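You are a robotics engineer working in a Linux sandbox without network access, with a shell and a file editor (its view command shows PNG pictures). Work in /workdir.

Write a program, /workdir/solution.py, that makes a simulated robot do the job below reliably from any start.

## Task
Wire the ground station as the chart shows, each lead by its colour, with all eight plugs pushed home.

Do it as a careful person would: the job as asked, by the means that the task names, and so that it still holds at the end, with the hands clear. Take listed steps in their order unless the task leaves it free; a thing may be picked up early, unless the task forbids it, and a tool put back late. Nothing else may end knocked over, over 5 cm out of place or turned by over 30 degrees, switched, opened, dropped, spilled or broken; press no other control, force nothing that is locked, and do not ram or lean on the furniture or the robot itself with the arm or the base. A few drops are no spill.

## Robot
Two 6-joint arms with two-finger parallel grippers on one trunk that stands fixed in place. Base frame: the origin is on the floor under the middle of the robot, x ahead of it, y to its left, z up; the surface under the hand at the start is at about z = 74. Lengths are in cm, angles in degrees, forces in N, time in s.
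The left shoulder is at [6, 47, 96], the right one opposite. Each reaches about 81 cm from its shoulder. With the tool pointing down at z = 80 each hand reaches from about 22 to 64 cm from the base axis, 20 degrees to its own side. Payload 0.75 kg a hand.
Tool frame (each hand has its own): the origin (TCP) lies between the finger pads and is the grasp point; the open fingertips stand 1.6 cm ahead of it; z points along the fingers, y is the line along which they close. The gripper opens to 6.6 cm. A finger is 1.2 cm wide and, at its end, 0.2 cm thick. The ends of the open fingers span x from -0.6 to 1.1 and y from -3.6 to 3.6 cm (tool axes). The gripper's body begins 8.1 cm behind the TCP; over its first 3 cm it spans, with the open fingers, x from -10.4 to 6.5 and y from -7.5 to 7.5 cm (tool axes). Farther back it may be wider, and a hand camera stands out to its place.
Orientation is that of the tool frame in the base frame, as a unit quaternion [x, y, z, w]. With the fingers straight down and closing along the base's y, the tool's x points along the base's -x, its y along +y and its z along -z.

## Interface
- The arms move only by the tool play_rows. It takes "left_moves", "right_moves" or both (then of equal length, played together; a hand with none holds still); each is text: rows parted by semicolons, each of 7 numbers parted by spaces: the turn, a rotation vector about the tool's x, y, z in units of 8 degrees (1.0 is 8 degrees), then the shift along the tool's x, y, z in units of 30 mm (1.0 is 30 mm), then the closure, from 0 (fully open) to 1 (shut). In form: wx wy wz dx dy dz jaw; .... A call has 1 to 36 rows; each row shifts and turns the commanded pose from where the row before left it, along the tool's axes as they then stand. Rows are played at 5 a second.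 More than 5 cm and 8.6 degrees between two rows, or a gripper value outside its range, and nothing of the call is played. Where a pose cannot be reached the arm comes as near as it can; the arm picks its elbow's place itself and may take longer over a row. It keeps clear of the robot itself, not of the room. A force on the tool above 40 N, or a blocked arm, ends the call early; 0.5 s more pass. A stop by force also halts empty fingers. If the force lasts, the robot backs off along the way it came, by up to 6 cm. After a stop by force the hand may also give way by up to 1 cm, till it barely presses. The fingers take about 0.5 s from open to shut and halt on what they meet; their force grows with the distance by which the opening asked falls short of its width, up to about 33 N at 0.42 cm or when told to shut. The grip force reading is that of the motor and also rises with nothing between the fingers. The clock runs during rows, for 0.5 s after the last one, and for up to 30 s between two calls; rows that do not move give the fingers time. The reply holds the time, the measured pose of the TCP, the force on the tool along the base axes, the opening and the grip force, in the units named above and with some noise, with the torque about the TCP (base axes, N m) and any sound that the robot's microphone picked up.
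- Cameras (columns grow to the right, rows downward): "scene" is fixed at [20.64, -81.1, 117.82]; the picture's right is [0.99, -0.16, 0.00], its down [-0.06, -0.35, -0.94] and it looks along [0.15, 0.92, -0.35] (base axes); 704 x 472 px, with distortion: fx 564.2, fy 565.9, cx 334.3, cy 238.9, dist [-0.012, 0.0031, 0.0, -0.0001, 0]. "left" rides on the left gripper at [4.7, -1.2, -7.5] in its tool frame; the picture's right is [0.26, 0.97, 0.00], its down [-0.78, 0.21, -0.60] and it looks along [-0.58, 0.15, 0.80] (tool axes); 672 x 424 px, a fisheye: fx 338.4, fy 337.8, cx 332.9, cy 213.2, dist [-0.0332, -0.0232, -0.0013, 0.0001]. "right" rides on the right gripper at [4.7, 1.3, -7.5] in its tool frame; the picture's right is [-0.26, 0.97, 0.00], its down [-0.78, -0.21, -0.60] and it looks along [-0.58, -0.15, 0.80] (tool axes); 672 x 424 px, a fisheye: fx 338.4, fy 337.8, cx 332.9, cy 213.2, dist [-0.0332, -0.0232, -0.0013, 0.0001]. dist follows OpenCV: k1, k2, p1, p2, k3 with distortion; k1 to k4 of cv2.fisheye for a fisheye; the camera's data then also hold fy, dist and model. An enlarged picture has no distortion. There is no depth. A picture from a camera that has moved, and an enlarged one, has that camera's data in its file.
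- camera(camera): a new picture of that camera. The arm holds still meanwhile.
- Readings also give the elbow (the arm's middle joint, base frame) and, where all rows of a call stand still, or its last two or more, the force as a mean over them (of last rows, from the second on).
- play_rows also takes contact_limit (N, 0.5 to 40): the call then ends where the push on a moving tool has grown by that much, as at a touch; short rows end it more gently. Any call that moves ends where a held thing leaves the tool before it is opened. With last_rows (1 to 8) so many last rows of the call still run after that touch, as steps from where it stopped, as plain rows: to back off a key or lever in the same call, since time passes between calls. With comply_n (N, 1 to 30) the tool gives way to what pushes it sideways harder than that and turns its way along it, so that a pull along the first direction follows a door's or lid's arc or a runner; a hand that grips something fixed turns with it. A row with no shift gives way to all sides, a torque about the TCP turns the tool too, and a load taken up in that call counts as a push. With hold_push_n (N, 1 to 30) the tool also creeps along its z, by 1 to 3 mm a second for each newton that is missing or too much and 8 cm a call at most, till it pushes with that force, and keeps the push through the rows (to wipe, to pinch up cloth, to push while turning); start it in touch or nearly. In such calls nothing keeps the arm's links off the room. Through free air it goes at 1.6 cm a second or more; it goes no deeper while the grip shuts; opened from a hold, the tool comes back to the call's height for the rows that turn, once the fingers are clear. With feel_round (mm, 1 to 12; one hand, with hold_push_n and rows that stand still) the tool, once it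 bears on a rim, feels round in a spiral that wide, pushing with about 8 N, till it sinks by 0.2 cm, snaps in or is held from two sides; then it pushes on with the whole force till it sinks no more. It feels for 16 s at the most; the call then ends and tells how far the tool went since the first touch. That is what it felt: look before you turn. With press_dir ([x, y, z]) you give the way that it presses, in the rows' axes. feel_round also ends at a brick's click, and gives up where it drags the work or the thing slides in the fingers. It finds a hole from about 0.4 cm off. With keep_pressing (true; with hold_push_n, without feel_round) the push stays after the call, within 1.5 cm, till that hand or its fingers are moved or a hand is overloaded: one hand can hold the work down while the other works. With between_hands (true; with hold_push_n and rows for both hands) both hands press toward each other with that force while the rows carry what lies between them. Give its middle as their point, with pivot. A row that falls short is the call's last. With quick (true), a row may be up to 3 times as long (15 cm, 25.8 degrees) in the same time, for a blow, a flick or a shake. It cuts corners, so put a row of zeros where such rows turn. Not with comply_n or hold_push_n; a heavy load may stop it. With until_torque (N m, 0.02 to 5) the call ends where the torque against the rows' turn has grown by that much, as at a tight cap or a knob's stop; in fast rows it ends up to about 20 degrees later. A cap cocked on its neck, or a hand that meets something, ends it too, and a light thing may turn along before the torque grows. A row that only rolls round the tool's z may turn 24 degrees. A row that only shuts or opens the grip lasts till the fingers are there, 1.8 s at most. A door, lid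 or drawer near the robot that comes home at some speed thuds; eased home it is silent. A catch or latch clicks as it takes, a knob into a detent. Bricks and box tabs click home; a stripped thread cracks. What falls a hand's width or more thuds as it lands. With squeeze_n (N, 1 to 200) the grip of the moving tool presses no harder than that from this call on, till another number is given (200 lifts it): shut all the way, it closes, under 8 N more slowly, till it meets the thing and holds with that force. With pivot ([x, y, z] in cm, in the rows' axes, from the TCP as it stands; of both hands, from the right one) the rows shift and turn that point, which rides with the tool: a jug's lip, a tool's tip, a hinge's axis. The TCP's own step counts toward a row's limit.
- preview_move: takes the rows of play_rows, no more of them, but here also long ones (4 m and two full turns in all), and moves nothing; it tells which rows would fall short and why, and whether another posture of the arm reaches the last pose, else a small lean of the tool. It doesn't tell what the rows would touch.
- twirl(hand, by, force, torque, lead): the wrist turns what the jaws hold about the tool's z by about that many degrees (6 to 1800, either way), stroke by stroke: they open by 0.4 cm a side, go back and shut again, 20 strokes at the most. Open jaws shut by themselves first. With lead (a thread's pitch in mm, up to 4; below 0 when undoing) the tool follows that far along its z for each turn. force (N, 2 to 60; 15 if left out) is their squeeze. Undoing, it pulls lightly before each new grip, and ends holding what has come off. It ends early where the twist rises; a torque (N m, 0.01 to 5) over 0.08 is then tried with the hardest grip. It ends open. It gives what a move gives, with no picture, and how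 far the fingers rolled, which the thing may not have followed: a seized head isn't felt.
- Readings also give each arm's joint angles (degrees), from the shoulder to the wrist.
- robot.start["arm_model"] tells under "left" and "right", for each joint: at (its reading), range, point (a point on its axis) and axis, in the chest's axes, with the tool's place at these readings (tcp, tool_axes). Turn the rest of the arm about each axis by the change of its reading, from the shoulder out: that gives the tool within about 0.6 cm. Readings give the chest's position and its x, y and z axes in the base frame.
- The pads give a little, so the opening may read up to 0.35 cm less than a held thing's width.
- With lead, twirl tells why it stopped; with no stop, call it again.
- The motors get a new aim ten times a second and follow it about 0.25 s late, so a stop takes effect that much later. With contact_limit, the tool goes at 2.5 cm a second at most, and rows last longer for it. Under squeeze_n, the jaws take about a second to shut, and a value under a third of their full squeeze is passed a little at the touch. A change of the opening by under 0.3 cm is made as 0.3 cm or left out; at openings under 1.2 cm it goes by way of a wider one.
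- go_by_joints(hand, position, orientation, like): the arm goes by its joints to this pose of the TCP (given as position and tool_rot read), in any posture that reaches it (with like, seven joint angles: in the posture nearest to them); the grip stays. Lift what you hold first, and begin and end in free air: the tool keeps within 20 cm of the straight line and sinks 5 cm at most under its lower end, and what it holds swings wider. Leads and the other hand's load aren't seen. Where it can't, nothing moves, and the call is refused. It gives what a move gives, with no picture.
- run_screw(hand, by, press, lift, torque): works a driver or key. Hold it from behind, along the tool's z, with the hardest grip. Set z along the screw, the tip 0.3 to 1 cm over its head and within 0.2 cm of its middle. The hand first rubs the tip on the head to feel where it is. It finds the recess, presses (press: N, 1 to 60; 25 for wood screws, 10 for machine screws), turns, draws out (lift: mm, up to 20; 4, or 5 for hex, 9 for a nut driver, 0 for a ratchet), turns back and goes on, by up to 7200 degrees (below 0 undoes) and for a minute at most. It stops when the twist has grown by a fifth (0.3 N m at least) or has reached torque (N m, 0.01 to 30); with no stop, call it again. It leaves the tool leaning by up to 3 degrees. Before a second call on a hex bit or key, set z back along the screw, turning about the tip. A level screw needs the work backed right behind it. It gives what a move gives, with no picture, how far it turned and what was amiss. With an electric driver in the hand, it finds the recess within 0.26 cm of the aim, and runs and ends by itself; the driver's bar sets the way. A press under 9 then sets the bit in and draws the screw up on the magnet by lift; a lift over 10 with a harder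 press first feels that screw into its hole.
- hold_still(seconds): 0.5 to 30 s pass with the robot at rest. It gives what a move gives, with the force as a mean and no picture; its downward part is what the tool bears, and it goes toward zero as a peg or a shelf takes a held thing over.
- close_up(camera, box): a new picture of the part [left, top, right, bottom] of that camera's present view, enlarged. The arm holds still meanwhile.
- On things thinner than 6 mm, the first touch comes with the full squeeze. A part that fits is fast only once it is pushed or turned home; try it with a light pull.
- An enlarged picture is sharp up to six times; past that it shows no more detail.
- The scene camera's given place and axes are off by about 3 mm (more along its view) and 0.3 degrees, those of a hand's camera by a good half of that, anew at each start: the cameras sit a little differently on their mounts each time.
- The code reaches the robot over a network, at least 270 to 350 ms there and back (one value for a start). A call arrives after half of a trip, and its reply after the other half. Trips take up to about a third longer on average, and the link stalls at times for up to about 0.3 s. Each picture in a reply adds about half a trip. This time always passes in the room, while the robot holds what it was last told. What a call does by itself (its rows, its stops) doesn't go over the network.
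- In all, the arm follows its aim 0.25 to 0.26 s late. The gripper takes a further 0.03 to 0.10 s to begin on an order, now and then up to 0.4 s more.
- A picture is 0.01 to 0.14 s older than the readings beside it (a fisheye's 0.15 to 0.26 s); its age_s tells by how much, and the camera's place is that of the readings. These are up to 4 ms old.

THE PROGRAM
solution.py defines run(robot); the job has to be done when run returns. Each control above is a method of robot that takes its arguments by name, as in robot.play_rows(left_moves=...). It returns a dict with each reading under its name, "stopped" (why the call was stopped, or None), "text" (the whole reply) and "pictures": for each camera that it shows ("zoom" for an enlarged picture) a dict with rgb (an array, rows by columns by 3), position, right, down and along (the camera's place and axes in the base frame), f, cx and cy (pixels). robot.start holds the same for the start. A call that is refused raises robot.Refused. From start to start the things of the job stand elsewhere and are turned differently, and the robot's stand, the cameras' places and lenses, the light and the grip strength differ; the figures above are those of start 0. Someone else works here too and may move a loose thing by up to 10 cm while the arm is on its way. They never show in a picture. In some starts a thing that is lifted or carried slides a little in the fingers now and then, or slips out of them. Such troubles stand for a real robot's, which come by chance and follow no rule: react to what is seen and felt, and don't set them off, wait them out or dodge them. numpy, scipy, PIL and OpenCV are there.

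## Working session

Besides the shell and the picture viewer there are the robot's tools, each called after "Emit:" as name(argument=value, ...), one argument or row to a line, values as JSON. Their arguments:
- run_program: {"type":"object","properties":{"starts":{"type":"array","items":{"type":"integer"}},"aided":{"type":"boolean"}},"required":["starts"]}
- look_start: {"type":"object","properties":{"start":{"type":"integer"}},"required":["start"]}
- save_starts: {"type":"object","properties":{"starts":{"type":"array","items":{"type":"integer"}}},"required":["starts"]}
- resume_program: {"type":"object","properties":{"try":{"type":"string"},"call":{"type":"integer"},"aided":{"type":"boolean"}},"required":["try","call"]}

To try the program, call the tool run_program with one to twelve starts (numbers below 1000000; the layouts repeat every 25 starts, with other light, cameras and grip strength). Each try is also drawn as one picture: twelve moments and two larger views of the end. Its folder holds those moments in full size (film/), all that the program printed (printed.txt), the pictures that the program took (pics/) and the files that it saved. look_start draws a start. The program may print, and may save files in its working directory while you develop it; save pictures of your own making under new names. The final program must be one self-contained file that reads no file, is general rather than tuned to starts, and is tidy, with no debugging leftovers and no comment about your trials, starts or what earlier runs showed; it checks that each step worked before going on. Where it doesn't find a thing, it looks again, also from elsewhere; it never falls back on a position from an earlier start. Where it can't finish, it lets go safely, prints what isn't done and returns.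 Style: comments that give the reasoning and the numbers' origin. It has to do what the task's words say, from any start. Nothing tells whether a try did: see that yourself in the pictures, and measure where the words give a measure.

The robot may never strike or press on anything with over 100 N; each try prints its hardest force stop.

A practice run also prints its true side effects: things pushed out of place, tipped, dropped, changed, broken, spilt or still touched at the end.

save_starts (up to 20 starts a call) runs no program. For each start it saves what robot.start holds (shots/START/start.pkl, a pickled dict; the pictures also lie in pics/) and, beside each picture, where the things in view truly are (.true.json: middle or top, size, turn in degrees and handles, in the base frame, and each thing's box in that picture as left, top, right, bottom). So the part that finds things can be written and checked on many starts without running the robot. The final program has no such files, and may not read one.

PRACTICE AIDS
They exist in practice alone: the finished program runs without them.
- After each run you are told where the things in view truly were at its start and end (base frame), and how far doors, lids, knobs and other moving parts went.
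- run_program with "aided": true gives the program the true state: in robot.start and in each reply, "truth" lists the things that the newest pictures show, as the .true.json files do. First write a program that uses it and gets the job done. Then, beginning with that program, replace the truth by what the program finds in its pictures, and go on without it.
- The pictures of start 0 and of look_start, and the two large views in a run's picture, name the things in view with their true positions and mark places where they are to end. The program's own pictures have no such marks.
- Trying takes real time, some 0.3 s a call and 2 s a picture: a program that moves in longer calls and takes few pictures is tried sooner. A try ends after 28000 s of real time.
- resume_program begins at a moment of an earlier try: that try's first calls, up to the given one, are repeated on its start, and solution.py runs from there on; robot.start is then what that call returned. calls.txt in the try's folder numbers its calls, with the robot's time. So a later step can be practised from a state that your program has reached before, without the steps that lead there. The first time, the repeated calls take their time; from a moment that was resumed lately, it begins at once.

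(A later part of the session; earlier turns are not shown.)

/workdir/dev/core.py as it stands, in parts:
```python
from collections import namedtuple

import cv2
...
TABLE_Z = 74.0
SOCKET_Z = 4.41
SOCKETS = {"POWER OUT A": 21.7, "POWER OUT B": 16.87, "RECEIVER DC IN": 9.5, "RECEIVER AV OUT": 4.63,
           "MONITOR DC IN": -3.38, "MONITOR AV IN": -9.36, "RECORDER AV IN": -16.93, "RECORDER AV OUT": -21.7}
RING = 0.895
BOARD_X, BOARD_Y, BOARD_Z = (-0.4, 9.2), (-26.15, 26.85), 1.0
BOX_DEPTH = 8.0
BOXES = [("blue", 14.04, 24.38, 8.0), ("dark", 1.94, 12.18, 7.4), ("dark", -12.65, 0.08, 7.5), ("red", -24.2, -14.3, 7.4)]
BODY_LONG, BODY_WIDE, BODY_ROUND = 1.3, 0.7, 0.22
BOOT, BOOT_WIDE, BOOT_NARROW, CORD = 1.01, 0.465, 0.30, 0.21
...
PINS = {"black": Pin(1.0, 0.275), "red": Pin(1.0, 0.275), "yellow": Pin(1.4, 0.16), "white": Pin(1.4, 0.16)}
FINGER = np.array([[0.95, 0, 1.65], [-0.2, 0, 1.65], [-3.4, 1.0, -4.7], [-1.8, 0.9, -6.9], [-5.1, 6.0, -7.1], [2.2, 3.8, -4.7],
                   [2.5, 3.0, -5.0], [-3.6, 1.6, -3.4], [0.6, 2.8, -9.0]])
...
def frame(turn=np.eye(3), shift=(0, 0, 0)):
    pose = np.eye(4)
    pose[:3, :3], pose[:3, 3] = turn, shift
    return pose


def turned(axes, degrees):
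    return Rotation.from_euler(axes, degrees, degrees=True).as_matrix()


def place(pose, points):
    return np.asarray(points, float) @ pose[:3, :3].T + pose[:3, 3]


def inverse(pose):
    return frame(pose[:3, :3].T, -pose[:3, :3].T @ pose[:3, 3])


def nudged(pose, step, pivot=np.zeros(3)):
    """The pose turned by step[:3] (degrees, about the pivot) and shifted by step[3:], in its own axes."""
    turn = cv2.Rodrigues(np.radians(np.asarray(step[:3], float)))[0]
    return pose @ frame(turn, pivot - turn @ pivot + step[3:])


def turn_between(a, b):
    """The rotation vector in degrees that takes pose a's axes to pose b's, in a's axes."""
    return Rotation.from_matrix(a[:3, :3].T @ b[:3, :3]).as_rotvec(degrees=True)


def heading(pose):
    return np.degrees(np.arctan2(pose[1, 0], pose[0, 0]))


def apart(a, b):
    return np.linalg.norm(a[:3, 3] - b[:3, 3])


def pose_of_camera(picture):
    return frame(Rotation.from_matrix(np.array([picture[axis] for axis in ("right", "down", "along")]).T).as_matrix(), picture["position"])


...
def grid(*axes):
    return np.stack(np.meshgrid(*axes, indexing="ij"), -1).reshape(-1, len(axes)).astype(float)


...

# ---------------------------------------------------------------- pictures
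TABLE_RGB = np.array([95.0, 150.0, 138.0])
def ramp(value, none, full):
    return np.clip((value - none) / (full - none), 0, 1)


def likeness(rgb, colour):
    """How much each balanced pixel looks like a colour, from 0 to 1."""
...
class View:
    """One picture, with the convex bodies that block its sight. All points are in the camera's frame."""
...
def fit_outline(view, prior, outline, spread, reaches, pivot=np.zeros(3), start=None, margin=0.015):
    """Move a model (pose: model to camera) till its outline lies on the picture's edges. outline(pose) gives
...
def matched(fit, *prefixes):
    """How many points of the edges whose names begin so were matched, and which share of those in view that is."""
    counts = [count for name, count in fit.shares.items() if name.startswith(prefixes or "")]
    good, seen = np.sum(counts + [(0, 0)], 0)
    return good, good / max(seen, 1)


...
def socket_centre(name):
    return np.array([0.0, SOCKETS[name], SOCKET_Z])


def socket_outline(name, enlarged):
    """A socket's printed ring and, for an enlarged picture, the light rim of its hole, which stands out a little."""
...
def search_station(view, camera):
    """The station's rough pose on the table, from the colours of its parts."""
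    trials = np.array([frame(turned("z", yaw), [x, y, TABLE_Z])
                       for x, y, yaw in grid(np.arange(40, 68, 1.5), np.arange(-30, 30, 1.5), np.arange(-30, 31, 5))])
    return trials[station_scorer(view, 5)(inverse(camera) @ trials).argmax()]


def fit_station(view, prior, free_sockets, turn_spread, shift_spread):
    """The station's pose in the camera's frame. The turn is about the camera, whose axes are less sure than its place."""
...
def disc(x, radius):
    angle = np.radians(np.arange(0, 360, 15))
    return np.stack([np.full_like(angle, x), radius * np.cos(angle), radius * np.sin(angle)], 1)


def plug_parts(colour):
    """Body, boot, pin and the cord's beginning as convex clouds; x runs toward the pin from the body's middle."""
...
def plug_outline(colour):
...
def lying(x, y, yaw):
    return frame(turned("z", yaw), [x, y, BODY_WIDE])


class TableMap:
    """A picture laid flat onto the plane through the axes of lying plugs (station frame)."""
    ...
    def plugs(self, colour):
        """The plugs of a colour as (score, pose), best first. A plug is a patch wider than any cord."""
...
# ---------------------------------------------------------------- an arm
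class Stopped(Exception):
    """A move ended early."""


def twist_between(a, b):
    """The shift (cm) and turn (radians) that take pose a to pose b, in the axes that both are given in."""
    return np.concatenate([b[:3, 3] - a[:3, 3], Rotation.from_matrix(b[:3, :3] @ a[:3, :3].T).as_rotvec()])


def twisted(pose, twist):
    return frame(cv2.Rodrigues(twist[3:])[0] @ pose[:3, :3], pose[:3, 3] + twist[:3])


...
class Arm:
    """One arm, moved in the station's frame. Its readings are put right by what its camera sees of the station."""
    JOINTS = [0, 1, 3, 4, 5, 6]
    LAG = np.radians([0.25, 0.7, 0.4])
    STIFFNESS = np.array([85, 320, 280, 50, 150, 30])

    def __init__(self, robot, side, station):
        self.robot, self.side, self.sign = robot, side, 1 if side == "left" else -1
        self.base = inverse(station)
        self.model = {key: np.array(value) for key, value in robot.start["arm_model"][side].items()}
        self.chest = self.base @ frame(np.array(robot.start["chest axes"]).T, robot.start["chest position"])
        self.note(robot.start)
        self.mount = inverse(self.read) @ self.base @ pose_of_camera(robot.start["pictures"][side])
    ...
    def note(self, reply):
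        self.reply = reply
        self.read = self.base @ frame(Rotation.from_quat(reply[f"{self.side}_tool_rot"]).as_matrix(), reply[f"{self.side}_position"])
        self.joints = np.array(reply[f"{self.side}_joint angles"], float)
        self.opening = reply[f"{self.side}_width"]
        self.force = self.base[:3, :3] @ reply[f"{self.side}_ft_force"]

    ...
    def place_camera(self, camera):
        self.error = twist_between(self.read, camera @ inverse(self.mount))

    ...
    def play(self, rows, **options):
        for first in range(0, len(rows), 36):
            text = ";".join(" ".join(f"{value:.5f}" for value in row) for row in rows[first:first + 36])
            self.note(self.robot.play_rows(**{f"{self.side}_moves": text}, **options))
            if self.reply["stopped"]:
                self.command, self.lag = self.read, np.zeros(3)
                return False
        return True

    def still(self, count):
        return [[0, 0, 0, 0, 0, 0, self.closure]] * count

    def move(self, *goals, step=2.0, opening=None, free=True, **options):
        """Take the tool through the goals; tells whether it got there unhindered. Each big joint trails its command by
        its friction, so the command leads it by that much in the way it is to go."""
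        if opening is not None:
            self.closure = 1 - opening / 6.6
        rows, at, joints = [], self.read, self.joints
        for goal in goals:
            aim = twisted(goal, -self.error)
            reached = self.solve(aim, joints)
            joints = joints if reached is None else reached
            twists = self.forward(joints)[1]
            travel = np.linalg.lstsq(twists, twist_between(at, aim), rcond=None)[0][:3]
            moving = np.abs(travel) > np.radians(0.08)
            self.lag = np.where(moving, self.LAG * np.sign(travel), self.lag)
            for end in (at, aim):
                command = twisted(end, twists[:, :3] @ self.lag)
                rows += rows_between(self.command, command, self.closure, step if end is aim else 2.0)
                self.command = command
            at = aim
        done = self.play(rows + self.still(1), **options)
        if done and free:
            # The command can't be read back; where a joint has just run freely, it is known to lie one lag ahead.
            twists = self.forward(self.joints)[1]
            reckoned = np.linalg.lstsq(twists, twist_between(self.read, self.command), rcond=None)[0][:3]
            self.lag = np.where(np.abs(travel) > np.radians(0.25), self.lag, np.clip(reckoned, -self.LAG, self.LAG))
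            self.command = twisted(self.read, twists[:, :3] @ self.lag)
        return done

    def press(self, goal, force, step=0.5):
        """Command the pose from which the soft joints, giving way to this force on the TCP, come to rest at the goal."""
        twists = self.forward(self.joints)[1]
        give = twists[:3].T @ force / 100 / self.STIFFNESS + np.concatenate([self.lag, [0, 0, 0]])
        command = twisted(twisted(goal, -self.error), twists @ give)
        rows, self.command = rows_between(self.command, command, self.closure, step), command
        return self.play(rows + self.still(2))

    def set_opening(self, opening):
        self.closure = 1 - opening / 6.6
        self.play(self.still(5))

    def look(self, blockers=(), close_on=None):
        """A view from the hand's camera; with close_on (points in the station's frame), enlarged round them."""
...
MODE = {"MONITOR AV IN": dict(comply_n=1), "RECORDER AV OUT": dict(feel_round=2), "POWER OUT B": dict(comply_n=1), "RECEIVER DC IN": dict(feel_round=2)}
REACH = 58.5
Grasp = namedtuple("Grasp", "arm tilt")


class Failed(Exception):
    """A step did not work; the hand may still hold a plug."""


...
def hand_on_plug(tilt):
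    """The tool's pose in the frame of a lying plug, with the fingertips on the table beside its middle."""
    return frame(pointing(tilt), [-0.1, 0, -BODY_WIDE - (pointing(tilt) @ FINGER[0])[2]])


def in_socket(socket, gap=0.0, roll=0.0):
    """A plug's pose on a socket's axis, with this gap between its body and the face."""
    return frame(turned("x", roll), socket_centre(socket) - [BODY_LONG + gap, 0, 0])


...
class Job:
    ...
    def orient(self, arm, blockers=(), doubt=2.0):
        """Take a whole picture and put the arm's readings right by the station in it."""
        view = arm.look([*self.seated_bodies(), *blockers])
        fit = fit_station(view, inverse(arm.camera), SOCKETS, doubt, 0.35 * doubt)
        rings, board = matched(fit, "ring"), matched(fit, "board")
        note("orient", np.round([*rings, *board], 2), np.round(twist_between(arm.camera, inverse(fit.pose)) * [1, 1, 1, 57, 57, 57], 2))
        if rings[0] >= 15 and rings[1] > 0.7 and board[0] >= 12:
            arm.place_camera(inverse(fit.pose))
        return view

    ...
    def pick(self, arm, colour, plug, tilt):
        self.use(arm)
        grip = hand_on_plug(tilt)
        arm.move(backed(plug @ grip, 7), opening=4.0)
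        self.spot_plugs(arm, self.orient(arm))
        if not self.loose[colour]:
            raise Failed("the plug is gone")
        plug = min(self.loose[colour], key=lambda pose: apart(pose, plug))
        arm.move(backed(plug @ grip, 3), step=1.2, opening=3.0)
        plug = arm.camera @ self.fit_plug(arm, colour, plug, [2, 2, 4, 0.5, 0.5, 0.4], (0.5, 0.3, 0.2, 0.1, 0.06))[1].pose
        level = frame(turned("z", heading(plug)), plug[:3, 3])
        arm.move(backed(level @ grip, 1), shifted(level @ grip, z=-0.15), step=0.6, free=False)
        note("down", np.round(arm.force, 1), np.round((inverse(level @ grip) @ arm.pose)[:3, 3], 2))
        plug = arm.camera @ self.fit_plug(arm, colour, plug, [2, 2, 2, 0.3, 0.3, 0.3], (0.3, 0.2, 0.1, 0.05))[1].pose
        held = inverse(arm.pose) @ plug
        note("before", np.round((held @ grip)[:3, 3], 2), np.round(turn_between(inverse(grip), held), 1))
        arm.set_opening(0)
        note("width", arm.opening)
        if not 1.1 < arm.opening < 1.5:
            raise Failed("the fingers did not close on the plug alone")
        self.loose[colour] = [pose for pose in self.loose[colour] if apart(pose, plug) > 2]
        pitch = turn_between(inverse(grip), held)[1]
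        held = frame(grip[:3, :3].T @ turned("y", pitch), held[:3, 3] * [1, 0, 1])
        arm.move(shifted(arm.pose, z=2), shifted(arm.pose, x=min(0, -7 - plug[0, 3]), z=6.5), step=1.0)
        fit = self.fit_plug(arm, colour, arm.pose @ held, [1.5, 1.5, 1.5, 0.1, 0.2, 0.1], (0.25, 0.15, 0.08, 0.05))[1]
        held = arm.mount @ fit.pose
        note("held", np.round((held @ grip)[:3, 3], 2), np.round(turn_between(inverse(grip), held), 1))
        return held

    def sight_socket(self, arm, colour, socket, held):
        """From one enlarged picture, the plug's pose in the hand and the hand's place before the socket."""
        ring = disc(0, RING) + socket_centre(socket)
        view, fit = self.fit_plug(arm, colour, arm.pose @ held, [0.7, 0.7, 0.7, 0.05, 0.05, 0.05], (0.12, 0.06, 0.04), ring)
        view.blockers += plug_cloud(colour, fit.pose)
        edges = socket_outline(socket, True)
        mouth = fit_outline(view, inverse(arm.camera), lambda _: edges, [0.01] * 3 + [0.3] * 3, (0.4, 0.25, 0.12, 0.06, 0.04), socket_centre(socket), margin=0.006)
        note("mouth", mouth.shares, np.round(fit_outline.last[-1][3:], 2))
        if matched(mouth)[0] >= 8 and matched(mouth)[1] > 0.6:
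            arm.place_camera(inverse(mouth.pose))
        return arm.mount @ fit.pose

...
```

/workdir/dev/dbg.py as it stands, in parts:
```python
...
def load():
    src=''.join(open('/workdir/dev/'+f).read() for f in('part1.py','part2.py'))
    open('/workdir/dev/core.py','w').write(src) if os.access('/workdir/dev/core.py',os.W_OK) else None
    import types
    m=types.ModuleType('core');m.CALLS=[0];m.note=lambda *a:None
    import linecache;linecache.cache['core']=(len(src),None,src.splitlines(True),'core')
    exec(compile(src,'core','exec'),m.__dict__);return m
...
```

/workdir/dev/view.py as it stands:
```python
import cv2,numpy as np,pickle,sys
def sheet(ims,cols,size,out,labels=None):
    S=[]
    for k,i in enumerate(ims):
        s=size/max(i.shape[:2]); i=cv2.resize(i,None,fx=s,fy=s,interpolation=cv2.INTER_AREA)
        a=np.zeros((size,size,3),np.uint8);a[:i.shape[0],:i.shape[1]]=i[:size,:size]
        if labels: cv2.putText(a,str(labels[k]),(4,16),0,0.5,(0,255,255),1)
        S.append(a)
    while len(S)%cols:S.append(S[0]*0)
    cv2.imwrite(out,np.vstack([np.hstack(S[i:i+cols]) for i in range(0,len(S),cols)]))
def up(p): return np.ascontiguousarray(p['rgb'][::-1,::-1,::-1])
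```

```bash
cd /workdir && grep -E "TEXT|=====|push|seen|tip|Error" runs/012_start0/log.txt | cut -c1-170
```

```text
[29] before push [-6.6 -5.9  2.4]
[30] push 2 [ 0.36 -0.05 -0.01] [-1.8 -5.2  2.2] [0.3 0.4 0. ] [0. 0. 0.] [0. 0. 0.]
[31] push 4 [ 0.44 -0.02 -0.06] [ 1.7 -1.1  0.4] [0.1 0.2 0.2] [0. 0. 0.] [-0.1 -0.2 -0. ]
[32] push 6 [ 0.57 -0.02 -0.01] [ 3.  -1.9 -0.5] [-0.1 -0.1  0.5] [0. 0. 0.] [-0.2 -0.3 -0.1]
[33] push 8 [ 0.65 -0.02 -0.04] [7.6 0.7 0.4] [ 0.  -0.   0.1] [0. 0. 0.] [-0.2 -0.2 -0.4]
[34] push 10 [ 0.95 -0.05 -0.03] [ 2.6 -4.4  0. ] [ 0.3 -0.2  0. ] [0. 0. 0.] [-0.2 -0.2 -0.4]
[36] seen [ 0.9   0.01 -0.01] [ 0.9 -0.2  0.1]
[37] push 12 [ 1.01  0.03 -0.02] [12.1  0.4 -0.4] [0.2 0.1 0.1] [0. 0. 0.] [-0.3 -0.1 -0.4]
[38] push 14 [ 1.08  0.03 -0.02] [14.8  0.8 -1.6] [-0.   0.2 -0.1] [0. 0. 0.] [-0.4 -0.2 -0.5]
[39] push 16 [ 1.14  0.   -0.03] [17.2  1.2 -2. ] [-0.1  0.1 -0.1] [0. 0. 0.] [-0.4 -0.2 -0.5]
[41] seen [ 1.09  0.01 -0.02] [-0.1  0.2 -0.1]
[42] TEXT heard: snap
[42] push 18 [ 1.46  0.04 -0.01] [13.  -1.4  0. ] [-0.2 -0.5  0.2] [0. 0. 0.] [-0.4 -0.3 -0.4]
[44] tip [ 1.48  0.07 -0.04]
[50] ===== white RECORDER AV OUT right call 50
[65] tip [-1.05  0.11 -0.11] [ 0.3 -0.2 -0.5]
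[69] tip [-0.45 -0.01 -0.1 ] [-0.3 -0.1  0.1]
[73] before push [-5.4 -3.1  4. ]
[74] push 2 [ 0.28 -0.08 -0.03] [ 1.3 -0.7  1. ] [ 0.1 -0.3  0. ] [0. 0. 0.] [0. 0. 0.]
[75] push 4 [ 0.31 -0.07  0.01] [ 2.  -0.2  3.5] [ 0.4  0.  -0.4] [0. 0. 0.] [-0.   0.2 -0. ]
[76] push 6 [ 0.4  -0.03 -0.02] [ 4.6 -1.6  3.9] [ 0.3  0.1 -0. ] [0. 0. 0.] [-0.2  0.2  0.2]
[77] push 8 [ 0.53 -0.01 -0.02] [ 5.4 -0.9  3.8] [-0.  0.  0.] [0. 0. 0.] [-0.4  0.1  0.2]
[78] push 10 [ 0.66 -0.06 -0.03] [ 6.8 -1.1  3.8] [-0.2  0.  -0.1] [0. 0. 0.] [-0.4  0.1  0.2]
[80] seen [ 0.57 -0.   -0.01] [ 0.2 -0.2  0.1]
[81] push 12 [ 0.86  0.03 -0.01] [ 2.4 -3.7  4.2] [ 0.1 -0.4 -0. ] [0. 0. 0.] [-0.3  0.1  0.2]
[82] push 14 [0.93 0.02 0.  ] [11.   0.   3.6] [-0.  -0.2  0.1] [0. 0. 0.] [-0.3  0.2  0.2]
[83] push 16 [ 1.02 -0.01 -0.01] [13.6 -0.5  2.4] [-0.2  0.2 -0.1] [0. 0. 0.] [-0.3  0.3  0.2]
[85] seen [ 0.96  0.01 -0.02] [0.1 0.2 0. ]
[86] push 18 [ 1.03  0.01 -0.04] [17.7  0.7  0.8] [-0.1  0.3 -0.1] [0. 0. 0.] [-0.2  0.2  0.2]
[87] push 20 [ 1.09  0.03 -0.04] [19.6  1.9 -2.2] [-0.2  0.3  0.1] [0. 0. 0.] [-0.1  0.1  0.3]
[88] TEXT heard: snap
[88] push 22 [ 1.47  0.02 -0.03] [14.4 -1.6  3.1] [ 0.  -0.4  0.1] [0. 0. 0.] [-0.1 -0.1  0.3]
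[90] tip [ 1.47  0.06 -0.08]
[96] ===== red POWER OUT B left call 96
[112] tip [-0.91  0.08  0.01] [-0.3 -0.1  0.5]
[116] tip [-0.34  0.02  0.04] [-0.3  0.   0.3]
[120] before push [-8.5  6.9  2.1]
[121] push 2 [ 0.24  0.04 -0.1 ] [ 0.9  0.1 -0.1] [-0.   0.1  0.1] [0. 0. 0.] [0. 0. 0.]
[122] push 4 [ 0.34  0.06 -0.1 ] [2.3 0.4 1.5] [ 0.  -0.1  0. ] [0. 0. 0.] [ 0.  -0.1 -0.1]
[123] push 6 [ 0.44  0.05 -0.11] [ 5.4 -0.5 -0.4] [ 0.3 -0.1 -0. ] [0. 0. 0.] [-0.  -0.  -0.1]
[124] push 8 [ 0.53  0.02 -0.1 ] [ 1.9  4.7 -0.4] [ 0.3  0.  -0.3] [0. 0. 0.] [-0.1  0.  -0.1]
[125] push 10 [ 0.61  0.02 -0.08] [ 8.1 -0.1  0.8] [-0.1  0.  -0.1] [0. 0. 0.] [-0.3  0.   0.1]
[127] seen [ 0.62  0.03 -0.08] [ 0.2 -0.2 -0. ]
[128] push 12 [ 0.7   0.03 -0.09] [8.7 2.  0.2] [ 0.1 -0.2 -0. ] [0. 0. 0.] [-0.3 -0.   0.1]
[129] push 14 [ 0.76  0.04 -0.11] [13.2 -1.6  0. ] [ 0.1  0.3 -0.1] [0. 0. 0.] [-0.3  0.1  0.1]
[130] push 16 [ 0.82  0.05 -0.13] [10.7  2.9  0.4] [-0.1  0.2  0.2] [0. 0. 0.] [-0.4 -0.1  0.2]
[132] seen [ 0.8   0.03 -0.09] [-0.1  0.1  0.2]
[133] TEXT heard: snap
[133] push 18 [ 1.22  0.05 -0.09] [10.2  4.2  0.3] [-0.1 -0.3  0.1] [0. 0. 0.] [-0.4 -0.2  0.1]
[135] tip [ 1.3   0.06 -0.16]
[141] ===== red RECEIVER DC IN left call 141
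[156] tip [-0.93  0.01  0.11] [0.1 0.1 0.5]
[160] tip [-0.25  0.06 -0.07] [-0.6  0.1  0.3]
[164] before push [-10.   11.4   2.4]
[165] push 2 [ 0.27 -0.03 -0.03] [-6.8 10.1 -0.2] [ 0.1 -0.2 -0. ] [0. 0. 0.] [0. 0. 0.]
[166] push 4 [ 0.32 -0.02 -0.04] [-1.3  6.7  1. ] [ 0.1 -0.2 -0.1] [0. 0. 0.] [-0.   0.1  0. ]
[167] push 6 [ 0.41 -0.01 -0.05] [ 7.7 -0.8 -0.1] [ 0.1 -0.   0.2] [0. 0. 0.] [-0.1  0.2  0.1]
[168] push 8 [ 0.53 -0.02 -0.06] [6.5 2.  0.3] [-0.   0.1  0.1] [0. 0. 0.] [-0.2  0.3 -0. ]
[169] push 10 [ 0.58 -0.01 -0.05] [ 5.7  4.7 -1.3] [-0.   0.1 -0.1] [0. 0. 0.] [-0.2  0.2 -0.1]
[171] seen [ 0.49 -0.02  0.05] [0.1 0.7 0.3]
[172] push 12 [ 0.65 -0.02  0.04] [ 4.   8.9 -2.1] [-0.   0.5  0.3] [0. 0. 0.] [-0.2  0.2 -0. ]
[173] TEXT heard: snap
[173] push 14 [ 1.04 -0.01  0.04] [12.5  1.6 -0.7] [-0.1 -0.1  0.1] [0. 0. 0.] [-0.1 -0.1 -0.2]
[175] tip [ 1.   -0.03  0.04]
```

```bash
cd /workdir && cat > /tmp/a.py <<'E'
import pickle,numpy as np,json,glob
np.set_printoptions(precision=2,suppress=True,linewidth=250)
s=pickle.load(open('shots/0/start.pkl','rb'))
for side in('left','right'):
    m=s['arm_model'][side]
    for k,v in m.items():print(side,k,np.array(v).tolist())
print(s['text'][:300])
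E
python /tmp/a.py; ls shots shots/0 shots/0/pics; cat dev/tl.py; cat dev/ov.py
```

```text
left at [52.89, 22.02, 0.0, 65.02, 0.06, 94.24, 52.66]
left range [[-175.0, 175.0], [-104.0, 70.0], [0.0, 0.0], [2.0, 178.0], [-175.0, 175.0], [-105.0, 126.0], [-175.0, 175.0]]
left point [[6.0, 47.0, -4.8], [6.0, 47.0, 0.0], [6.0, 47.0, 0.0], [16.12, 33.63, 25.58], [28.17, 17.7, 26.61], [34.2, 9.73, 27.13], [34.05, 9.92, 16.65]]
left axis [[0.0, 0.0, -1.0], [0.7975, 0.6034, 0.0], [0.0, 0.0, 0.0], [0.7975, 0.6034, 0.0], [-0.6026, 0.7964, -0.0516], [0.7975, 0.6033, -0.001], [0.0143, -0.0173, 0.9997]]
left slides [False, False, False, False, False, False, False]
left tcp [33.92, 10.08, 7.16]
left tool_axes [[-0.9999, 0.0031, 0.0136], [0.0033, 0.9998, 0.0172], [-0.0135, 0.0173, -0.9998]]
right at [50.91, 11.38, 0.0, 74.35, 0.04, 95.49, 50.57]
right range [[-175.0, 175.0], [-104.0, 70.0], [0.0, 0.0], [2.0, 178.0], [-175.0, 175.0], [-105.0, 126.0], [-175.0, 175.0]]
right point [[6.0, -47.0, -4.81], [6.0, -47.0, 0.0], [6.0, -47.0, 0.0], [13.42, -37.87, 28.23], [25.99, -22.39, 29.72], [32.28, -14.65, 30.47], [32.14, -14.82, 20.0]]
right axis [[0.0, 0.0, 1.0], [-0.7761, 0.6306, 0.0], [0.0, 0.0, 0.0], [-0.7761, 0.6306, 0.0], [0.6288, 0.774, 0.0745], [-0.7761, 0.6306, 0.0006], [-0.0139, -0.0161, -0.9998]]
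right slides [False, False, False, False, False, False, False]
right tcp [32.01, -14.98, 10.5]
right tool_axes [[-0.9999, -0.0051, 0.0131], [-0.0053, 0.9999, -0.016], [-0.0131, -0.0161, -0.9998]]
t: 0.0
left_position: [33.91, 10.1, 103.17]
left_tool_rot: [0.002, 1.0, 0.009, -0.007]
left_ft_force: [0.6, -0.5, 0.1]
left_moment: [0.02, 0.01, 0.0]
left_width: 6.59
left_grip_force: 0.1
left_joint angles: [52.9, 22.0, 0.0, 65.0, 0.1, 94.2, 52.7]
left_elbow: [16.1, 33.6, 121.59]
right_position: [32
shots:
0
1
10
11
12
13
14
15
16
17
18
19
2
20
21
22
23
24
3
4
5
6
7
8
9

shots/0:
pics
start.pkl

shots/0/pics:
000_left.json
000_left.png
000_left.true.json
000_right.json
000_right.png
000_right.true.json
000_scene.json
000_scene.png
000_scene.true.json
import sys,pickle,glob,time;sys.path.insert(0,'/workdir/dev')
import numpy as np,cv2
from view import sheet,up
import core
from core import *
np.set_printoptions(precision=2,suppress=True,linewidth=220)
def tool_of(r,h): return frame(Rotation.from_quat(r[h+'_tool_rot']).as_matrix(),r[h+'_position'])
def mkview(p):
    h=p['hand'];C=pose_of_camera(p);T=inverse(C)@tool_of(p['read'],h);w=p['read'][h+'_width']
    return View(p,[place(T,(FINGER+[0,w/2,0])*[1,s,1]) for s in(1,-1)]),C,T
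def rv(P): return Rotation.from_matrix(P[:3,:3]).as_rotvec(degrees=True)
def rawview(f):
    r=pickle.load(open(f,'rb'));p=dict(r['pic']);p['rgb']=cv2.imdecode(p['rgb'],1);v=View(p);v.blockers=r['blockers'];return v,r
from dbg import overlay
import sys,glob,os;sys.path.insert(0,'/workdir/dev')
from view import *
d=glob.glob('/workdir/runs/'+sys.argv[1]+'*')[0];lo,hi=int(sys.argv[2]),int(sys.argv[3]);size=int(sys.argv[4]) if len(sys.argv)>4 else 330
fs=[f for f in sorted(glob.glob(d+'/ov/*.jpg')) if lo<=int(os.path.basename(f)[:-4])<=hi]
sheet([cv2.imread(f) for f in fs],min(len(fs),max(1,1400//size)),size,'/workdir/pics/a.png',[os.path.basename(f)[:-4] for f in fs])
```

View /workdir/runs/012_start0/film.png

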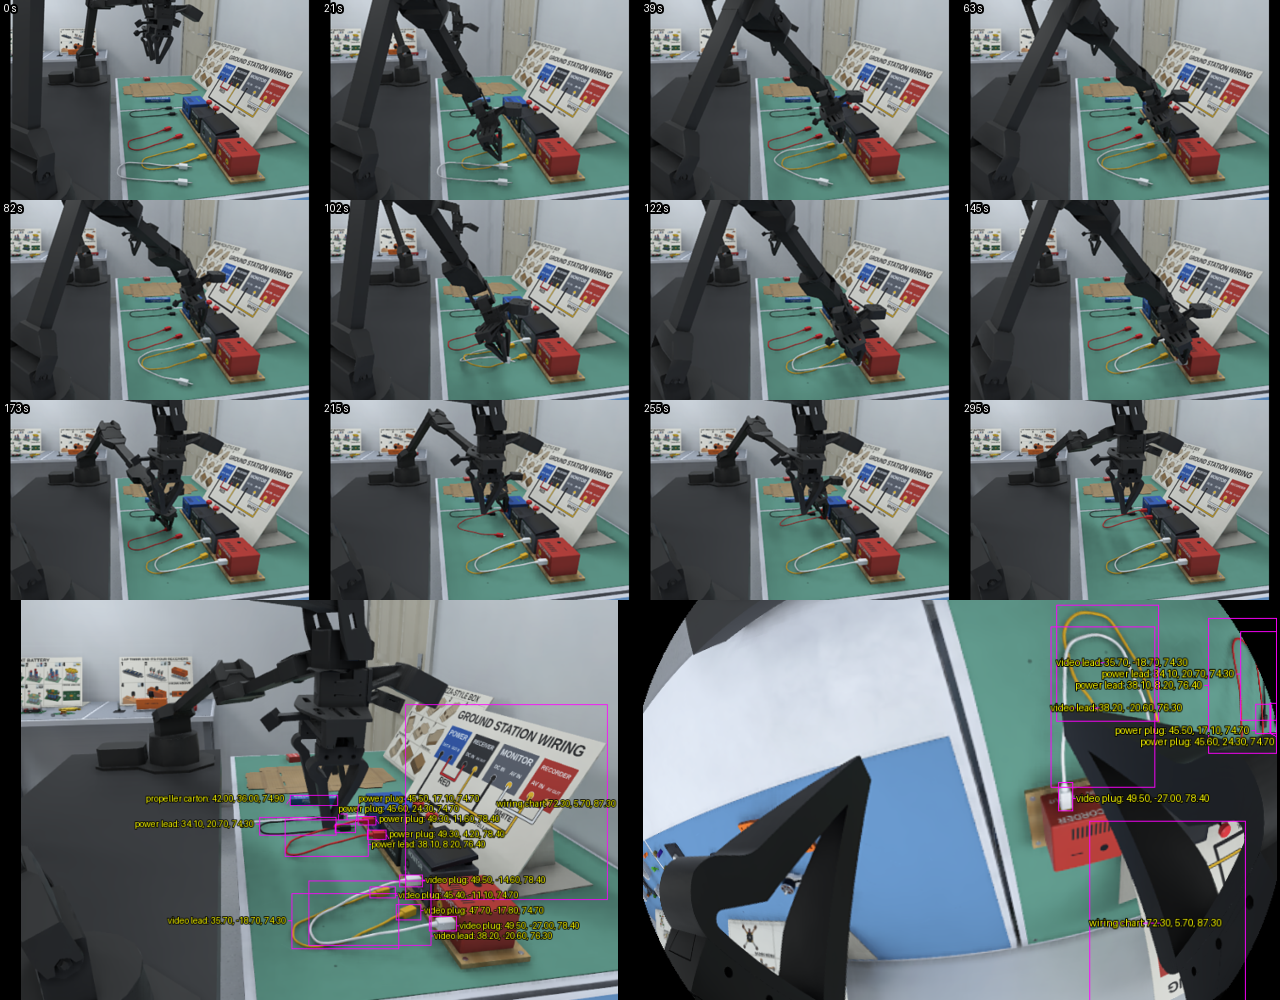

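```bash
cd /workdir && cp dev/part2.py dev/part2_v1.py && python - <<'E'
s=open('dev/part1.py').read()
s=s.replace('from collections import namedtuple\n','from collections import Counter, namedtuple\nfrom itertools import combinations\n')
s=s.replace('''class Stopped(Exception):
    """A move ended early."""
''','''class Failed(Exception):
    """A step did not work; the hand may still hold a plug."""
''')
s=s.replace('''                self.command, self.lag = self.read, np.zeros(3)
                return False
        return True
''','''                self.command, self.lag = self.read, np.zeros(3)
                raise Failed(self.reply["stopped"])
''')
s=s.replace('''        for goal in goals:
            aim = twisted(goal, -self.error)
''','''        for aim in self.way(goals):
''')
s=s.replace('''        done = self.play(rows + self.still(1), **options)
        if done and free:''','''        self.play(rows + self.still(1), **options)
        if free:''')
s=s.replace('''            self.command = twisted(self.read, twists[:, :3] @ self.lag)
        return done
''','''            self.command = twisted(self.read, twists[:, :3] @ self.lag)
''')
s=s.replace('''    def move(self, *goals''','''    def swing(self, pose):
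        """The hand's heading, counted within the one turn that its last joint covers."""
        middle = -45 * self.sign
        return (np.degrees(np.arctan2(-pose[0, 1], pose[1, 1])) - middle + 180) % 360 - 180 + middle

    def way(self, goals):
        """The readings that the goals call for, with a stop between where the shortest turn might be the wrong way round."""
        at = self.read
        for goal in goals:
            aim = twisted(goal, -self.error)
            swing = self.swing(aim) - self.swing(at)
            if abs(swing) > 120:
                yield frame(turned("z", swing / 2) @ at[:3, :3], (at[:3, 3] + aim[:3, 3]) / 2)
            yield aim
            at = aim

    def spare_reach(self, pose):
        wrist, shoulder = place(pose, [0, 0, -20]), place(self.chest, self.model["point"][1])
        return self.REACH - np.linalg.norm(wrist - shoulder)

    def move(self, *goals''')
s=s.replace('''    STIFFNESS =''','''    REACH = 58.5
    STIFFNESS =''')
s=s.replace("        return self.play(rows + self.still(2))","        self.play(rows + self.still(2))")
s=s.replace("Take the tool through the goals; tells whether it got there unhindered.","Take the tool through the goals.")
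open('dev/part1.py','w').write(s)
E
cat > dev/part2.py <<'E'


# ---------------------------------------------------------------- the job
WIRING = {"black": ("POWER OUT A", "MONITOR DC IN"), "red": ("POWER OUT B", "RECEIVER DC IN"),
          "yellow": ("RECEIVER AV OUT", "RECORDER AV IN"), "white": ("MONITOR AV IN", "RECORDER AV OUT")}
COLOUR_OF = {socket: colour for colour, sockets in WIRING.items() for socket in sockets}
CORD_LENGTH = 36.0
SURE = 0.68
TILTS = {25: 0, 35: 1, 10: 3, -10: 5}
MAP_LOW, MAP_HIGH = (-30, -42), (4, 40)
Plug = namedtuple("Plug", "colour pose score")
Step = namedtuple("Step", "cost plug arm tilt socket spot")


def shifted(pose, x=0.0, y=0.0, z=0.0):
    return frame(pose[:3, :3], pose[:3, 3] + [x, y, z])


def backed(pose, distance):
    return pose @ frame(shift=[0, 0, -distance])


def pointing(tilt):
    return turned("y", 180 - tilt)


def hand_on_plug(tilt):
    """The tool's pose in the frame of a lying plug, with the fingertips on the table beside its middle."""
    return frame(pointing(tilt), [-0.1, 0, -BODY_WIDE - (FINGER[:2] @ pointing(tilt).T)[:, 2].min()])


def in_socket(socket, gap=0.0, roll=0.0):
    """A plug's pose on a socket's axis, with this gap between its body and the face."""
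    return frame(turned("x", roll), socket_centre(socket) - [BODY_LONG + gap, 0, 0])


def plug_cloud(colour, pose):
    return [place(pose, cloud[::3]) for cloud in plug_parts(colour).values()]


def gripper_cloud(opening):
    finger = np.vstack([np.linspace(a, b, 8) for a, b in combinations(FINGER, 2)]) + [0, opening / 2, 0]
    return np.vstack([finger, finger * [1, -1, 1], grid(np.linspace(-10.4, 6.5, 10), np.linspace(-7.5, 7.5, 9), [-8.1])])


def cord_between(a, b):
    """Where a cord will run, seen from above: it is stiff enough to leave both plugs straight backward."""
    t = np.linspace(0, 1, 41)[:, None]
    for bulge in range(28, 0, -3):
        p, q, r, s = (place(end, [-BODY_LONG - BOOT - back, 0, 0])[:2] for end, back in ((a, 0), (a, bulge), (b, bulge), (b, 0)))
        points = (1 - t) ** 3 * p + 3 * (1 - t) ** 2 * t * q + 3 * (1 - t) * t ** 2 * r + t ** 3 * s
        if np.linalg.norm(np.diff(points, axis=0), axis=1).sum() < CORD_LENGTH:
            break
    return points


def nearness(points, pose, none, full):
    return ramp(np.linalg.norm(points - pose[:2, 3], axis=1).min(), none, full)


class Job:
    def __init__(self, robot):
        self.robot = robot
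        station = self.find_station()
        self.arms = [Arm(robot, side, station) for side in ("right", "left")]
        self.working = None
        self.loose, self.seated, self.failures = [], {}, Counter()
        self.clutter = np.zeros(np.round(np.subtract(MAP_HIGH, MAP_LOW) / TableMap.CELL).astype(int), np.float32)
        self.held = None

    # ------------------------------------------------------------ looking
    def find_station(self):
        picture = self.robot.start["pictures"]["scene"]
        view, camera = View(picture), pose_of_camera(picture)
        fit = fit_station(view, inverse(camera) @ search_station(view, camera), SOCKETS, 0.4, [2, 2, 0.4])
        station = camera @ fit.pose
        return frame(turned("z", heading(station)), [*station[:2, 3], TABLE_Z])

    def park(self, arm):
        arm.move(arm.base @ frame(pointing(0), [30, 36 * arm.sign, TABLE_Z + 26]), step=2.8)

    def use(self, arm):
        if arm is not self.working:
            self.park(self.arms[self.arms[0] is arm])
            self.working = arm

    def free_sockets(self, colour):
        return [socket for socket in WIRING[colour] if socket not in self.seated]

    def orient(self, arm, blockers=(), doubt=2.0):
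        """Take a whole picture and put the arm's readings right by the station in it."""
        seated = [body for socket, pose in self.seated.items() for body in plug_cloud(COLOUR_OF[socket], pose)]
        view = arm.look([*seated, *blockers])
        fit = fit_station(view, inverse(arm.camera), SOCKETS, doubt, 0.35 * doubt)
        rings, board = matched(fit, "ring"), matched(fit, "board")
        good = rings[0] >= 15 and rings[1] > 0.7 and board[0] >= 12
        note("orient", "ok" if good else "BAD", np.round([*rings, *board], 2), np.round(twist_between(arm.camera, inverse(fit.pose)) * [1, 1, 1, 57, 57, 57], 2))
        if good:
            arm.place_camera(inverse(fit.pose))
        return view

    def survey(self, places=((-13, 15), (-13, -15))):
        """Find the loose plugs anew, from above these places."""
        found = []
        for x, y in sorted(places, key=lambda at: -at[1] * (self.working or self.arms[0]).sign):
            pose = frame(pointing(0), [x, y, 22])
            arm = self.arms[int(y > 0)]
            while arm.spare_reach(pose) < 1:
                pose = shifted(pose, -0.6, 0.8 * arm.sign)
            self.use(arm)
            arm.move(pose, step=2.8, opening=6.6)
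            view = self.orient(arm, doubt=3.0)
            table = TableMap(view, arm.camera, MAP_LOW, MAP_HIGH)
            found += [Plug(colour, pose, score) for colour in WIRING if self.free_sockets(colour) for score, pose in table.plugs(colour)]
            near = table.seen & (np.abs(MAP_LOW[1] + TableMap.CELL * np.arange(table.seen.shape[1]) - y) < 22)
            self.clutter[near] = 1 - likeness(table.rgb, "green")[near]
        self.loose = []
        for plug in sorted(found, key=lambda plug: -plug.score):
            same = [other for other in self.loose if other.colour == plug.colour]
            if plug.score > SURE and len(same) < len(self.free_sockets(plug.colour)) and all(apart(plug.pose, other.pose) > 2 for other in same):
                self.loose.append(plug)
        self.loose.sort(key=lambda plug: plug.pose[1, 3])
        note("loose", " ".join(f"{p.colour}({p.pose[0, 3]:.0f},{p.pose[1, 3]:.0f},{heading(p.pose):.0f}:{p.score:.2f})" for p in self.loose))

    def fit_plug(self, arm, colour, prior, spread, reaches, also=np.zeros((0, 3))):
        view = arm.look(close_on=np.vstack([*plug_cloud(colour, prior)[:3], also]))
        fit = fit_outline(view, inverse(arm.camera) @ prior, plug_outline(colour), spread, reaches, margin=None)
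        note("plug", fit.shares, np.round(fit_outline.last[-1], 2))
        return view, fit

    # ------------------------------------------------------------ planning
    def clearance(self, tool, opening):
        """How far the gripper stays from the station and the plugs in it."""
        boxes = [([BOARD_X[0], BOARD_Y[0], -9], [BOARD_X[1], BOARD_Y[1], BOARD_Z]), ([4, BOARD_Y[0], 0], [30, BOARD_Y[1], 11])]
        boxes += [([0, low, 0], [BOX_DEPTH, high, top]) for _, low, high, top in BOXES]
        boxes += [(socket_centre(socket) - [4.5, 0.8, 0.8], socket_centre(socket) + 0.8) for socket in self.seated]
        low, high = np.array(boxes).transpose(1, 0, 2)[:, :, None]
        points = place(tool, gripper_cloud(opening))
        return np.linalg.norm(points - np.clip(points, low, high), axis=-1).min()

    def grip_cost(self, arm, pose, tilt):
        """What speaks against taking or leaving a lying plug so; infinite where it can't be done."""
        tool = pose @ hand_on_plug(tilt)
        if min(arm.spare_reach(tool), arm.spare_reach(backed(tool, 7))) < 0:
            return np.inf
        clearance = min(self.clearance(backed(tool, back), 3.0) for back in (0, 1.5, 3, 5))
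        return TILTS[tilt] + 6 * ramp(clearance, 0.8, 0.1) + (30 if clearance < 0.1 else 0)

    def roll_for(self, arm, socket, grip):
        """The plugs are round where it counts, so a hand reaches farther by rolling one toward its own shoulder."""
        return next((roll for roll in -arm.sign * np.arange(0, 26, 2.5) if arm.spare_reach(in_socket(socket, 0, roll) @ grip) > 0), None)

    def other_end(self, plug):
        ends = [other.pose for other in self.loose if other.colour == plug.colour and other is not plug]
        return next(iter(ends + [self.seated[socket] for socket in WIRING[plug.colour] if socket in self.seated]), None)

    def burial(self, plug, pose):
        """What speaks against bringing a plug to this pose: its cord covers loose plugs or drags the other end."""
        end = self.other_end(plug)
        cord = cord_between(pose, shifted(pose, -25) if end is None else end)
        others = [other.pose for other in self.loose if other is not plug]
        cost = sum(nearness(cord[:14], other, 4.5, 2) + 0.4 * nearness(cord[14:-10], other, 3, 1) for other in others)
        return cost * (10 if pose[2, 3] > 2 else 4) + (0 if end is None else 0.5 * max(0, apart(pose, end) - 26))

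    def direct_steps(self, plug, pose):
        """The ways to take a plug from this pose straight into a socket."""
        for arm in self.arms:
            for tilt in (tilt for tilt in TILTS if tilt >= 25):
                rolls = {socket: self.roll_for(arm, socket, hand_on_plug(tilt)) for socket in self.free_sockets(plug.colour)}
                cost = self.grip_cost(arm, pose, tilt) if any(roll is not None for roll in rolls.values()) else np.inf
                for socket, roll in rolls.items():
                    if roll is not None and cost < np.inf:
                        yield Step(cost + abs(roll) / 8 + 2 * self.failures[socket, arm.side, tilt], plug, arm, tilt, socket, None)

    def spots(self, plug, arm, tilt):
        """Places at which this arm could leave the plug, best first, each with what speaks against it."""
        clutter = cv2.blur(self.clutter, (45, 50))
        others = np.array([other.pose[:2, 3] for other in self.loose if other is not plug] + [[99, 99]])
        targets = [SOCKETS[socket] for socket in self.free_sockets(plug.colour)]
        spots = []
        for x, y in grid(np.arange(-19, -7, 2), np.arange(-30, 28, 1.5)):
            spot = lying(x, y, 0)
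            cost = 20 * clutter[tuple(((spot[:2, 3] - MAP_LOW) / TableMap.CELL).astype(int))] + 12 * nearness(others, spot, 6, 2)
            if arm.spare_reach(spot @ hand_on_plug(tilt)) > 0 and apart(spot, plug.pose) > 4:
                spots.append((cost + 0.1 * np.abs(y - np.array(targets)).min(), spot))
        return sorted(spots, key=lambda spot: spot[0])

    def relay_step(self, plug):
        """The best way to lay a plug down elsewhere, from where it can go straight into a socket."""
        steps = []
        for arm in self.arms:
            cost, tilt = min((self.grip_cost(arm, plug.pose, tilt) + 2 * self.failures[plug.colour, arm.side, tilt], tilt) for tilt in TILTS)
            count = 0
            for spot_cost, spot in self.spots(plug, arm, tilt) if cost < np.inf else ():
                onward = min((step.cost for step in self.direct_steps(plug, spot)), default=np.inf)
                if onward < np.inf:
                    steps.append(Step(cost + spot_cost + onward + self.burial(plug, spot) + self.grip_cost(arm, spot, tilt) - TILTS[tilt], plug, arm, tilt, None, spot))
                    count += 1
                    if count == 20:
                        break
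        return min(steps, key=lambda step: step.cost, default=None)

    def choose(self):
        steps, blocking = [], Counter()
        direct = [list(self.direct_steps(plug, plug.pose)) for plug in self.loose]
        for plug, ways in zip(self.loose, direct):
            end = self.other_end(plug)
            for step in ways:
                cost = step.cost + self.burial(plug, in_socket(step.socket))
                if len(self.free_sockets(plug.colour)) == 1:
                    cost -= 2
                elif end is not None:
                    other = sum(SOCKETS[socket] for socket in WIRING[plug.colour]) - SOCKETS[step.socket]
                    cost += 3 * ((plug.pose[1, 3] - end[1, 3]) * (SOCKETS[step.socket] - other) < 0)
                steps.append(step._replace(cost=cost))
        for plug, ways in zip(self.loose, direct):
            if min((step.cost for step in ways), default=np.inf) > 8:
                step = self.relay_step(plug)
                if step:
                    steps.append(step._replace(cost=step.cost - 3))
        steps.sort(key=lambda step: step.cost)
        note("steps", [(round(float(s.cost), 1), s.plug.colour, round(s.plug.pose[1, 3]), s.arm.side[0], s.tilt, s.socket or s.spot[:2, 3].tolist()) for s in steps[:4]])
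        return steps[0] if steps else None

    # ------------------------------------------------------------ handling
    def pick(self, arm, plug, tilt):
        colour, grip = plug.colour, hand_on_plug(tilt)
        self.use(arm)
        arm.move(backed(plug.pose @ grip, 7), opening=4.0)
        view = self.orient(arm)
        table = TableMap(view, arm.camera, plug.pose[:2, 3] - 6, plug.pose[:2, 3] + 6)
        seen = [(score, pose) for score, pose in table.plugs(colour) if apart(pose, plug.pose) < 2 and abs(heading(inverse(pose) @ plug.pose)) < 25]
        note("near", [round(score, 2) for score, _ in seen])
        if not seen or seen[0][0] < 0.5:
            raise Failed("the plug is not where it was seen")
        pose = seen[0][1]
        arm.move(backed(pose @ grip, 3), step=1.2, opening=3.0)
        fit = self.fit_plug(arm, colour, pose, [2, 2, 4, 0.5, 0.5, 0.4], (0.5, 0.3, 0.2, 0.1, 0.06))[1]
        if matched(fit, "body", "boot")[1] < 0.35:
            raise Failed("the plug is not where it was seen")
        pose = arm.camera @ fit.pose
        level = frame(turned("z", heading(pose)), pose[:3, 3])
        arm.move(backed(level @ grip, 1), shifted(level @ grip, z=-0.15), step=0.6, free=False)
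        note("down", np.round(arm.force, 1), np.round((inverse(level @ grip) @ arm.pose)[:3, 3], 2))
        pose = arm.camera @ self.fit_plug(arm, colour, pose, [2, 2, 2, 0.3, 0.3, 0.3], (0.3, 0.2, 0.1, 0.05))[1].pose
        held = inverse(arm.pose) @ pose
        note("before", np.round((held @ grip)[:3, 3], 2), np.round(turn_between(inverse(grip), held), 1))
        arm.set_opening(0)
        note("width", arm.opening)
        if not 1.1 < arm.opening < 1.5:
            raise Failed("the fingers did not close on the plug alone")
        pitch = turn_between(inverse(grip), held)[1]
        self.held = frame(grip[:3, :3].T @ turned("y", pitch), held[:3, 3] * [1, 0, 1])
        arm.move(shifted(arm.pose, z=1.5), shifted(arm.pose, x=min(0, -9 - pose[0, 3]), z=6.5), step=1.0)

    def lay_down(self, arm, spot):
        tool = spot @ inverse(self.held)
        tool = shifted(tool, z=max(0, -place(tool, FINGER[:2])[:, 2].min()))
        arm.move(shifted(tool, z=6.5), step=1.5)
        arm.move(shifted(tool, z=1), shifted(tool, z=0.05), step=0.8, free=False)
        self.let_go(arm)

    def let_go(self, arm):
        self.held = None
        arm.set_opening(2.4)
        arm.move(backed(arm.pose, 3), shifted(backed(arm.pose, 6), x=-1, z=3), step=1.2)

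    def sight_plug(self, arm, colour, spread, reaches, also=np.zeros((0, 3))):
        if not 1.1 < arm.opening < 1.5:
            raise Failed("the plug has left the fingers")
        view, fit = self.fit_plug(arm, colour, arm.pose @ self.held, spread, reaches, also)
        self.held = arm.mount @ fit.pose
        view.blockers += plug_cloud(colour, fit.pose)
        return view

    def sight_socket(self, arm, socket):
        """From one enlarged picture, the plug's pose in the hand and the hand's place before the socket."""
        view = self.sight_plug(arm, COLOUR_OF[socket], [0.7, 0.7, 0.7, 0.05, 0.05, 0.05], (0.12, 0.06, 0.04), disc(0, RING) + socket_centre(socket))
        edges = socket_outline(socket, True)
        mouth = fit_outline(view, inverse(arm.camera), lambda _: edges, [0.01] * 3 + [0.3] * 3, (0.4, 0.25, 0.12, 0.06, 0.04), socket_centre(socket), margin=0.006)
        good = matched(mouth)[0] >= 8 and matched(mouth)[1] > 0.6
        note("mouth", "ok" if good else "BAD", {k.split()[0]: v for k, v in mouth.shares.items()}, np.round(fit_outline.last[-1][3:], 2))
        if good:
            arm.place_camera(inverse(mouth.pose))

    def tip(self, arm, socket):
        """The held plug's tip, from the middle of the socket's mouth."""
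        return place(arm.pose @ self.held, [BODY_LONG + PINS[COLOUR_OF[socket]].length, 0, 0]) - socket_centre(socket)

    def push(self, arm, socket, roll, forces):
        """Push along the socket's axis with each force in turn; tells whether the plug snapped home."""
        pin, trim = PINS[COLOUR_OF[socket]].length, np.zeros(3)
        for force in forces:
            tip = self.tip(arm, socket)
            goal = nudged(in_socket(socket, 0, roll), [*trim, 0, 0, 0], np.array([BODY_LONG + pin, 0, 0]))
            aside = tip[1:] if tip[0] > 0.3 else (0, 0)
            arm.press(shifted(goal, tip[0] - pin, *aside) @ inverse(self.held), np.array([force, 0, 0]))
            turn = turn_between(in_socket(socket, 0, roll), arm.pose @ self.held)
            trim = np.clip(trim - 0.5 * turn, -1.5, 1.5)
            note("push", force, np.round(self.tip(arm, socket), 2), np.round(arm.force, 1), np.round(turn, 1))
            if "snap" in arm.reply["text"]:
                return True
            if force >= 8 and self.tip(arm, socket)[0] < 0.25 or np.abs(self.tip(arm, socket)[1:]).max() > 0.45:
                return False
        return False

    def insert(self, arm, socket):
        colour = COLOUR_OF[socket]
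        pin = PINS[colour].length
        roll = self.roll_for(arm, socket, inverse(self.held))
        roll = -25 * arm.sign if roll is None else roll

        def before(gap):
            return in_socket(socket, pin + gap, roll) @ inverse(self.held)

        arm.move(shifted(before(5), z=3), step=1.5)
        self.sight_plug(arm, colour, [1.5, 3, 1.5, 0.2, 0.2, 0.2], (0.4, 0.25, 0.15, 0.08, 0.05))
        arm.move(before(3.5), before(2.5), step=1.0)
        for attempt in range(3):
            self.orient(arm, plug_cloud(colour, arm.pose @ self.held))
            for gap in (1.7, 1.3, 1.0, 0.8, 0.6, 0.45, 0.3, 0.15, 0.0, -0.15):
                arm.move(before(gap), step=0.3)
                if gap in (1.0, 0.45):
                    self.sight_socket(arm, socket)
                    note("tip", np.round(self.tip(arm, socket), 2), np.round(turn_between(in_socket(socket, 0, roll), arm.pose @ self.held), 1))
            home = self.push(arm, socket, roll, range(2, 29, 2))
            arm.press(arm.pose, np.zeros(3))
            if home:
                self.seated[socket] = in_socket(socket, 0, roll)
                self.let_go(arm)
                return
            note("RETRY")
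            for force in range(0, -25, -4):
                if self.tip(arm, socket)[0] > 0.15:
                    arm.press(arm.pose, np.array([force, 0, 0]))
            arm.move(before(2.5), step=0.5)
        raise Failed("the plug does not go in")

    def recover(self, step):
        arm = step.arm
        if self.held is not None and 1.1 < arm.opening < 1.5:
            arm.move(shifted(arm.pose, x=min(0, -8 - arm.pose[0, 3])), step=0.8)
            self.lay_down(arm, self.spots(step.plug, arm, step.tilt)[0][1])
        else:
            self.let_go(arm)

    def run(self):
        for _ in range(24):
            self.survey()
            if len(self.seated) == len(SOCKETS):
                break
            step = self.choose()
            if step is None:
                note("NO STEP")
                break
            note("=====", step.plug.colour, step.arm.side, step.tilt, step.socket or step.spot[:2, 3])
            try:
                self.pick(step.arm, step.plug, step.tilt)
                if step.socket:
                    self.insert(step.arm, step.socket)
                else:
                    self.lay_down(step.arm, step.spot)
            except Failed as reason:
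                note("FAILED", reason)
                self.failures[step.socket or step.plug.colour, step.arm.side, step.tilt] += 1
                self.recover(step)
        for arm in self.arms:
            self.park(arm)
        note("END", len(self.seated))


def run(robot):
    Job(robot).run()
E
cat > solution.py <<'E'
import sys; sys.path.insert(0,'/workdir/dev')
import dbg
def run(robot): dbg.run(robot)
E
cat dev/part1.py dev/part2.py > dev/core.py; python -c "
import sys;sys.path.insert(0,'dev');import core"
```

```text
(no output)
```

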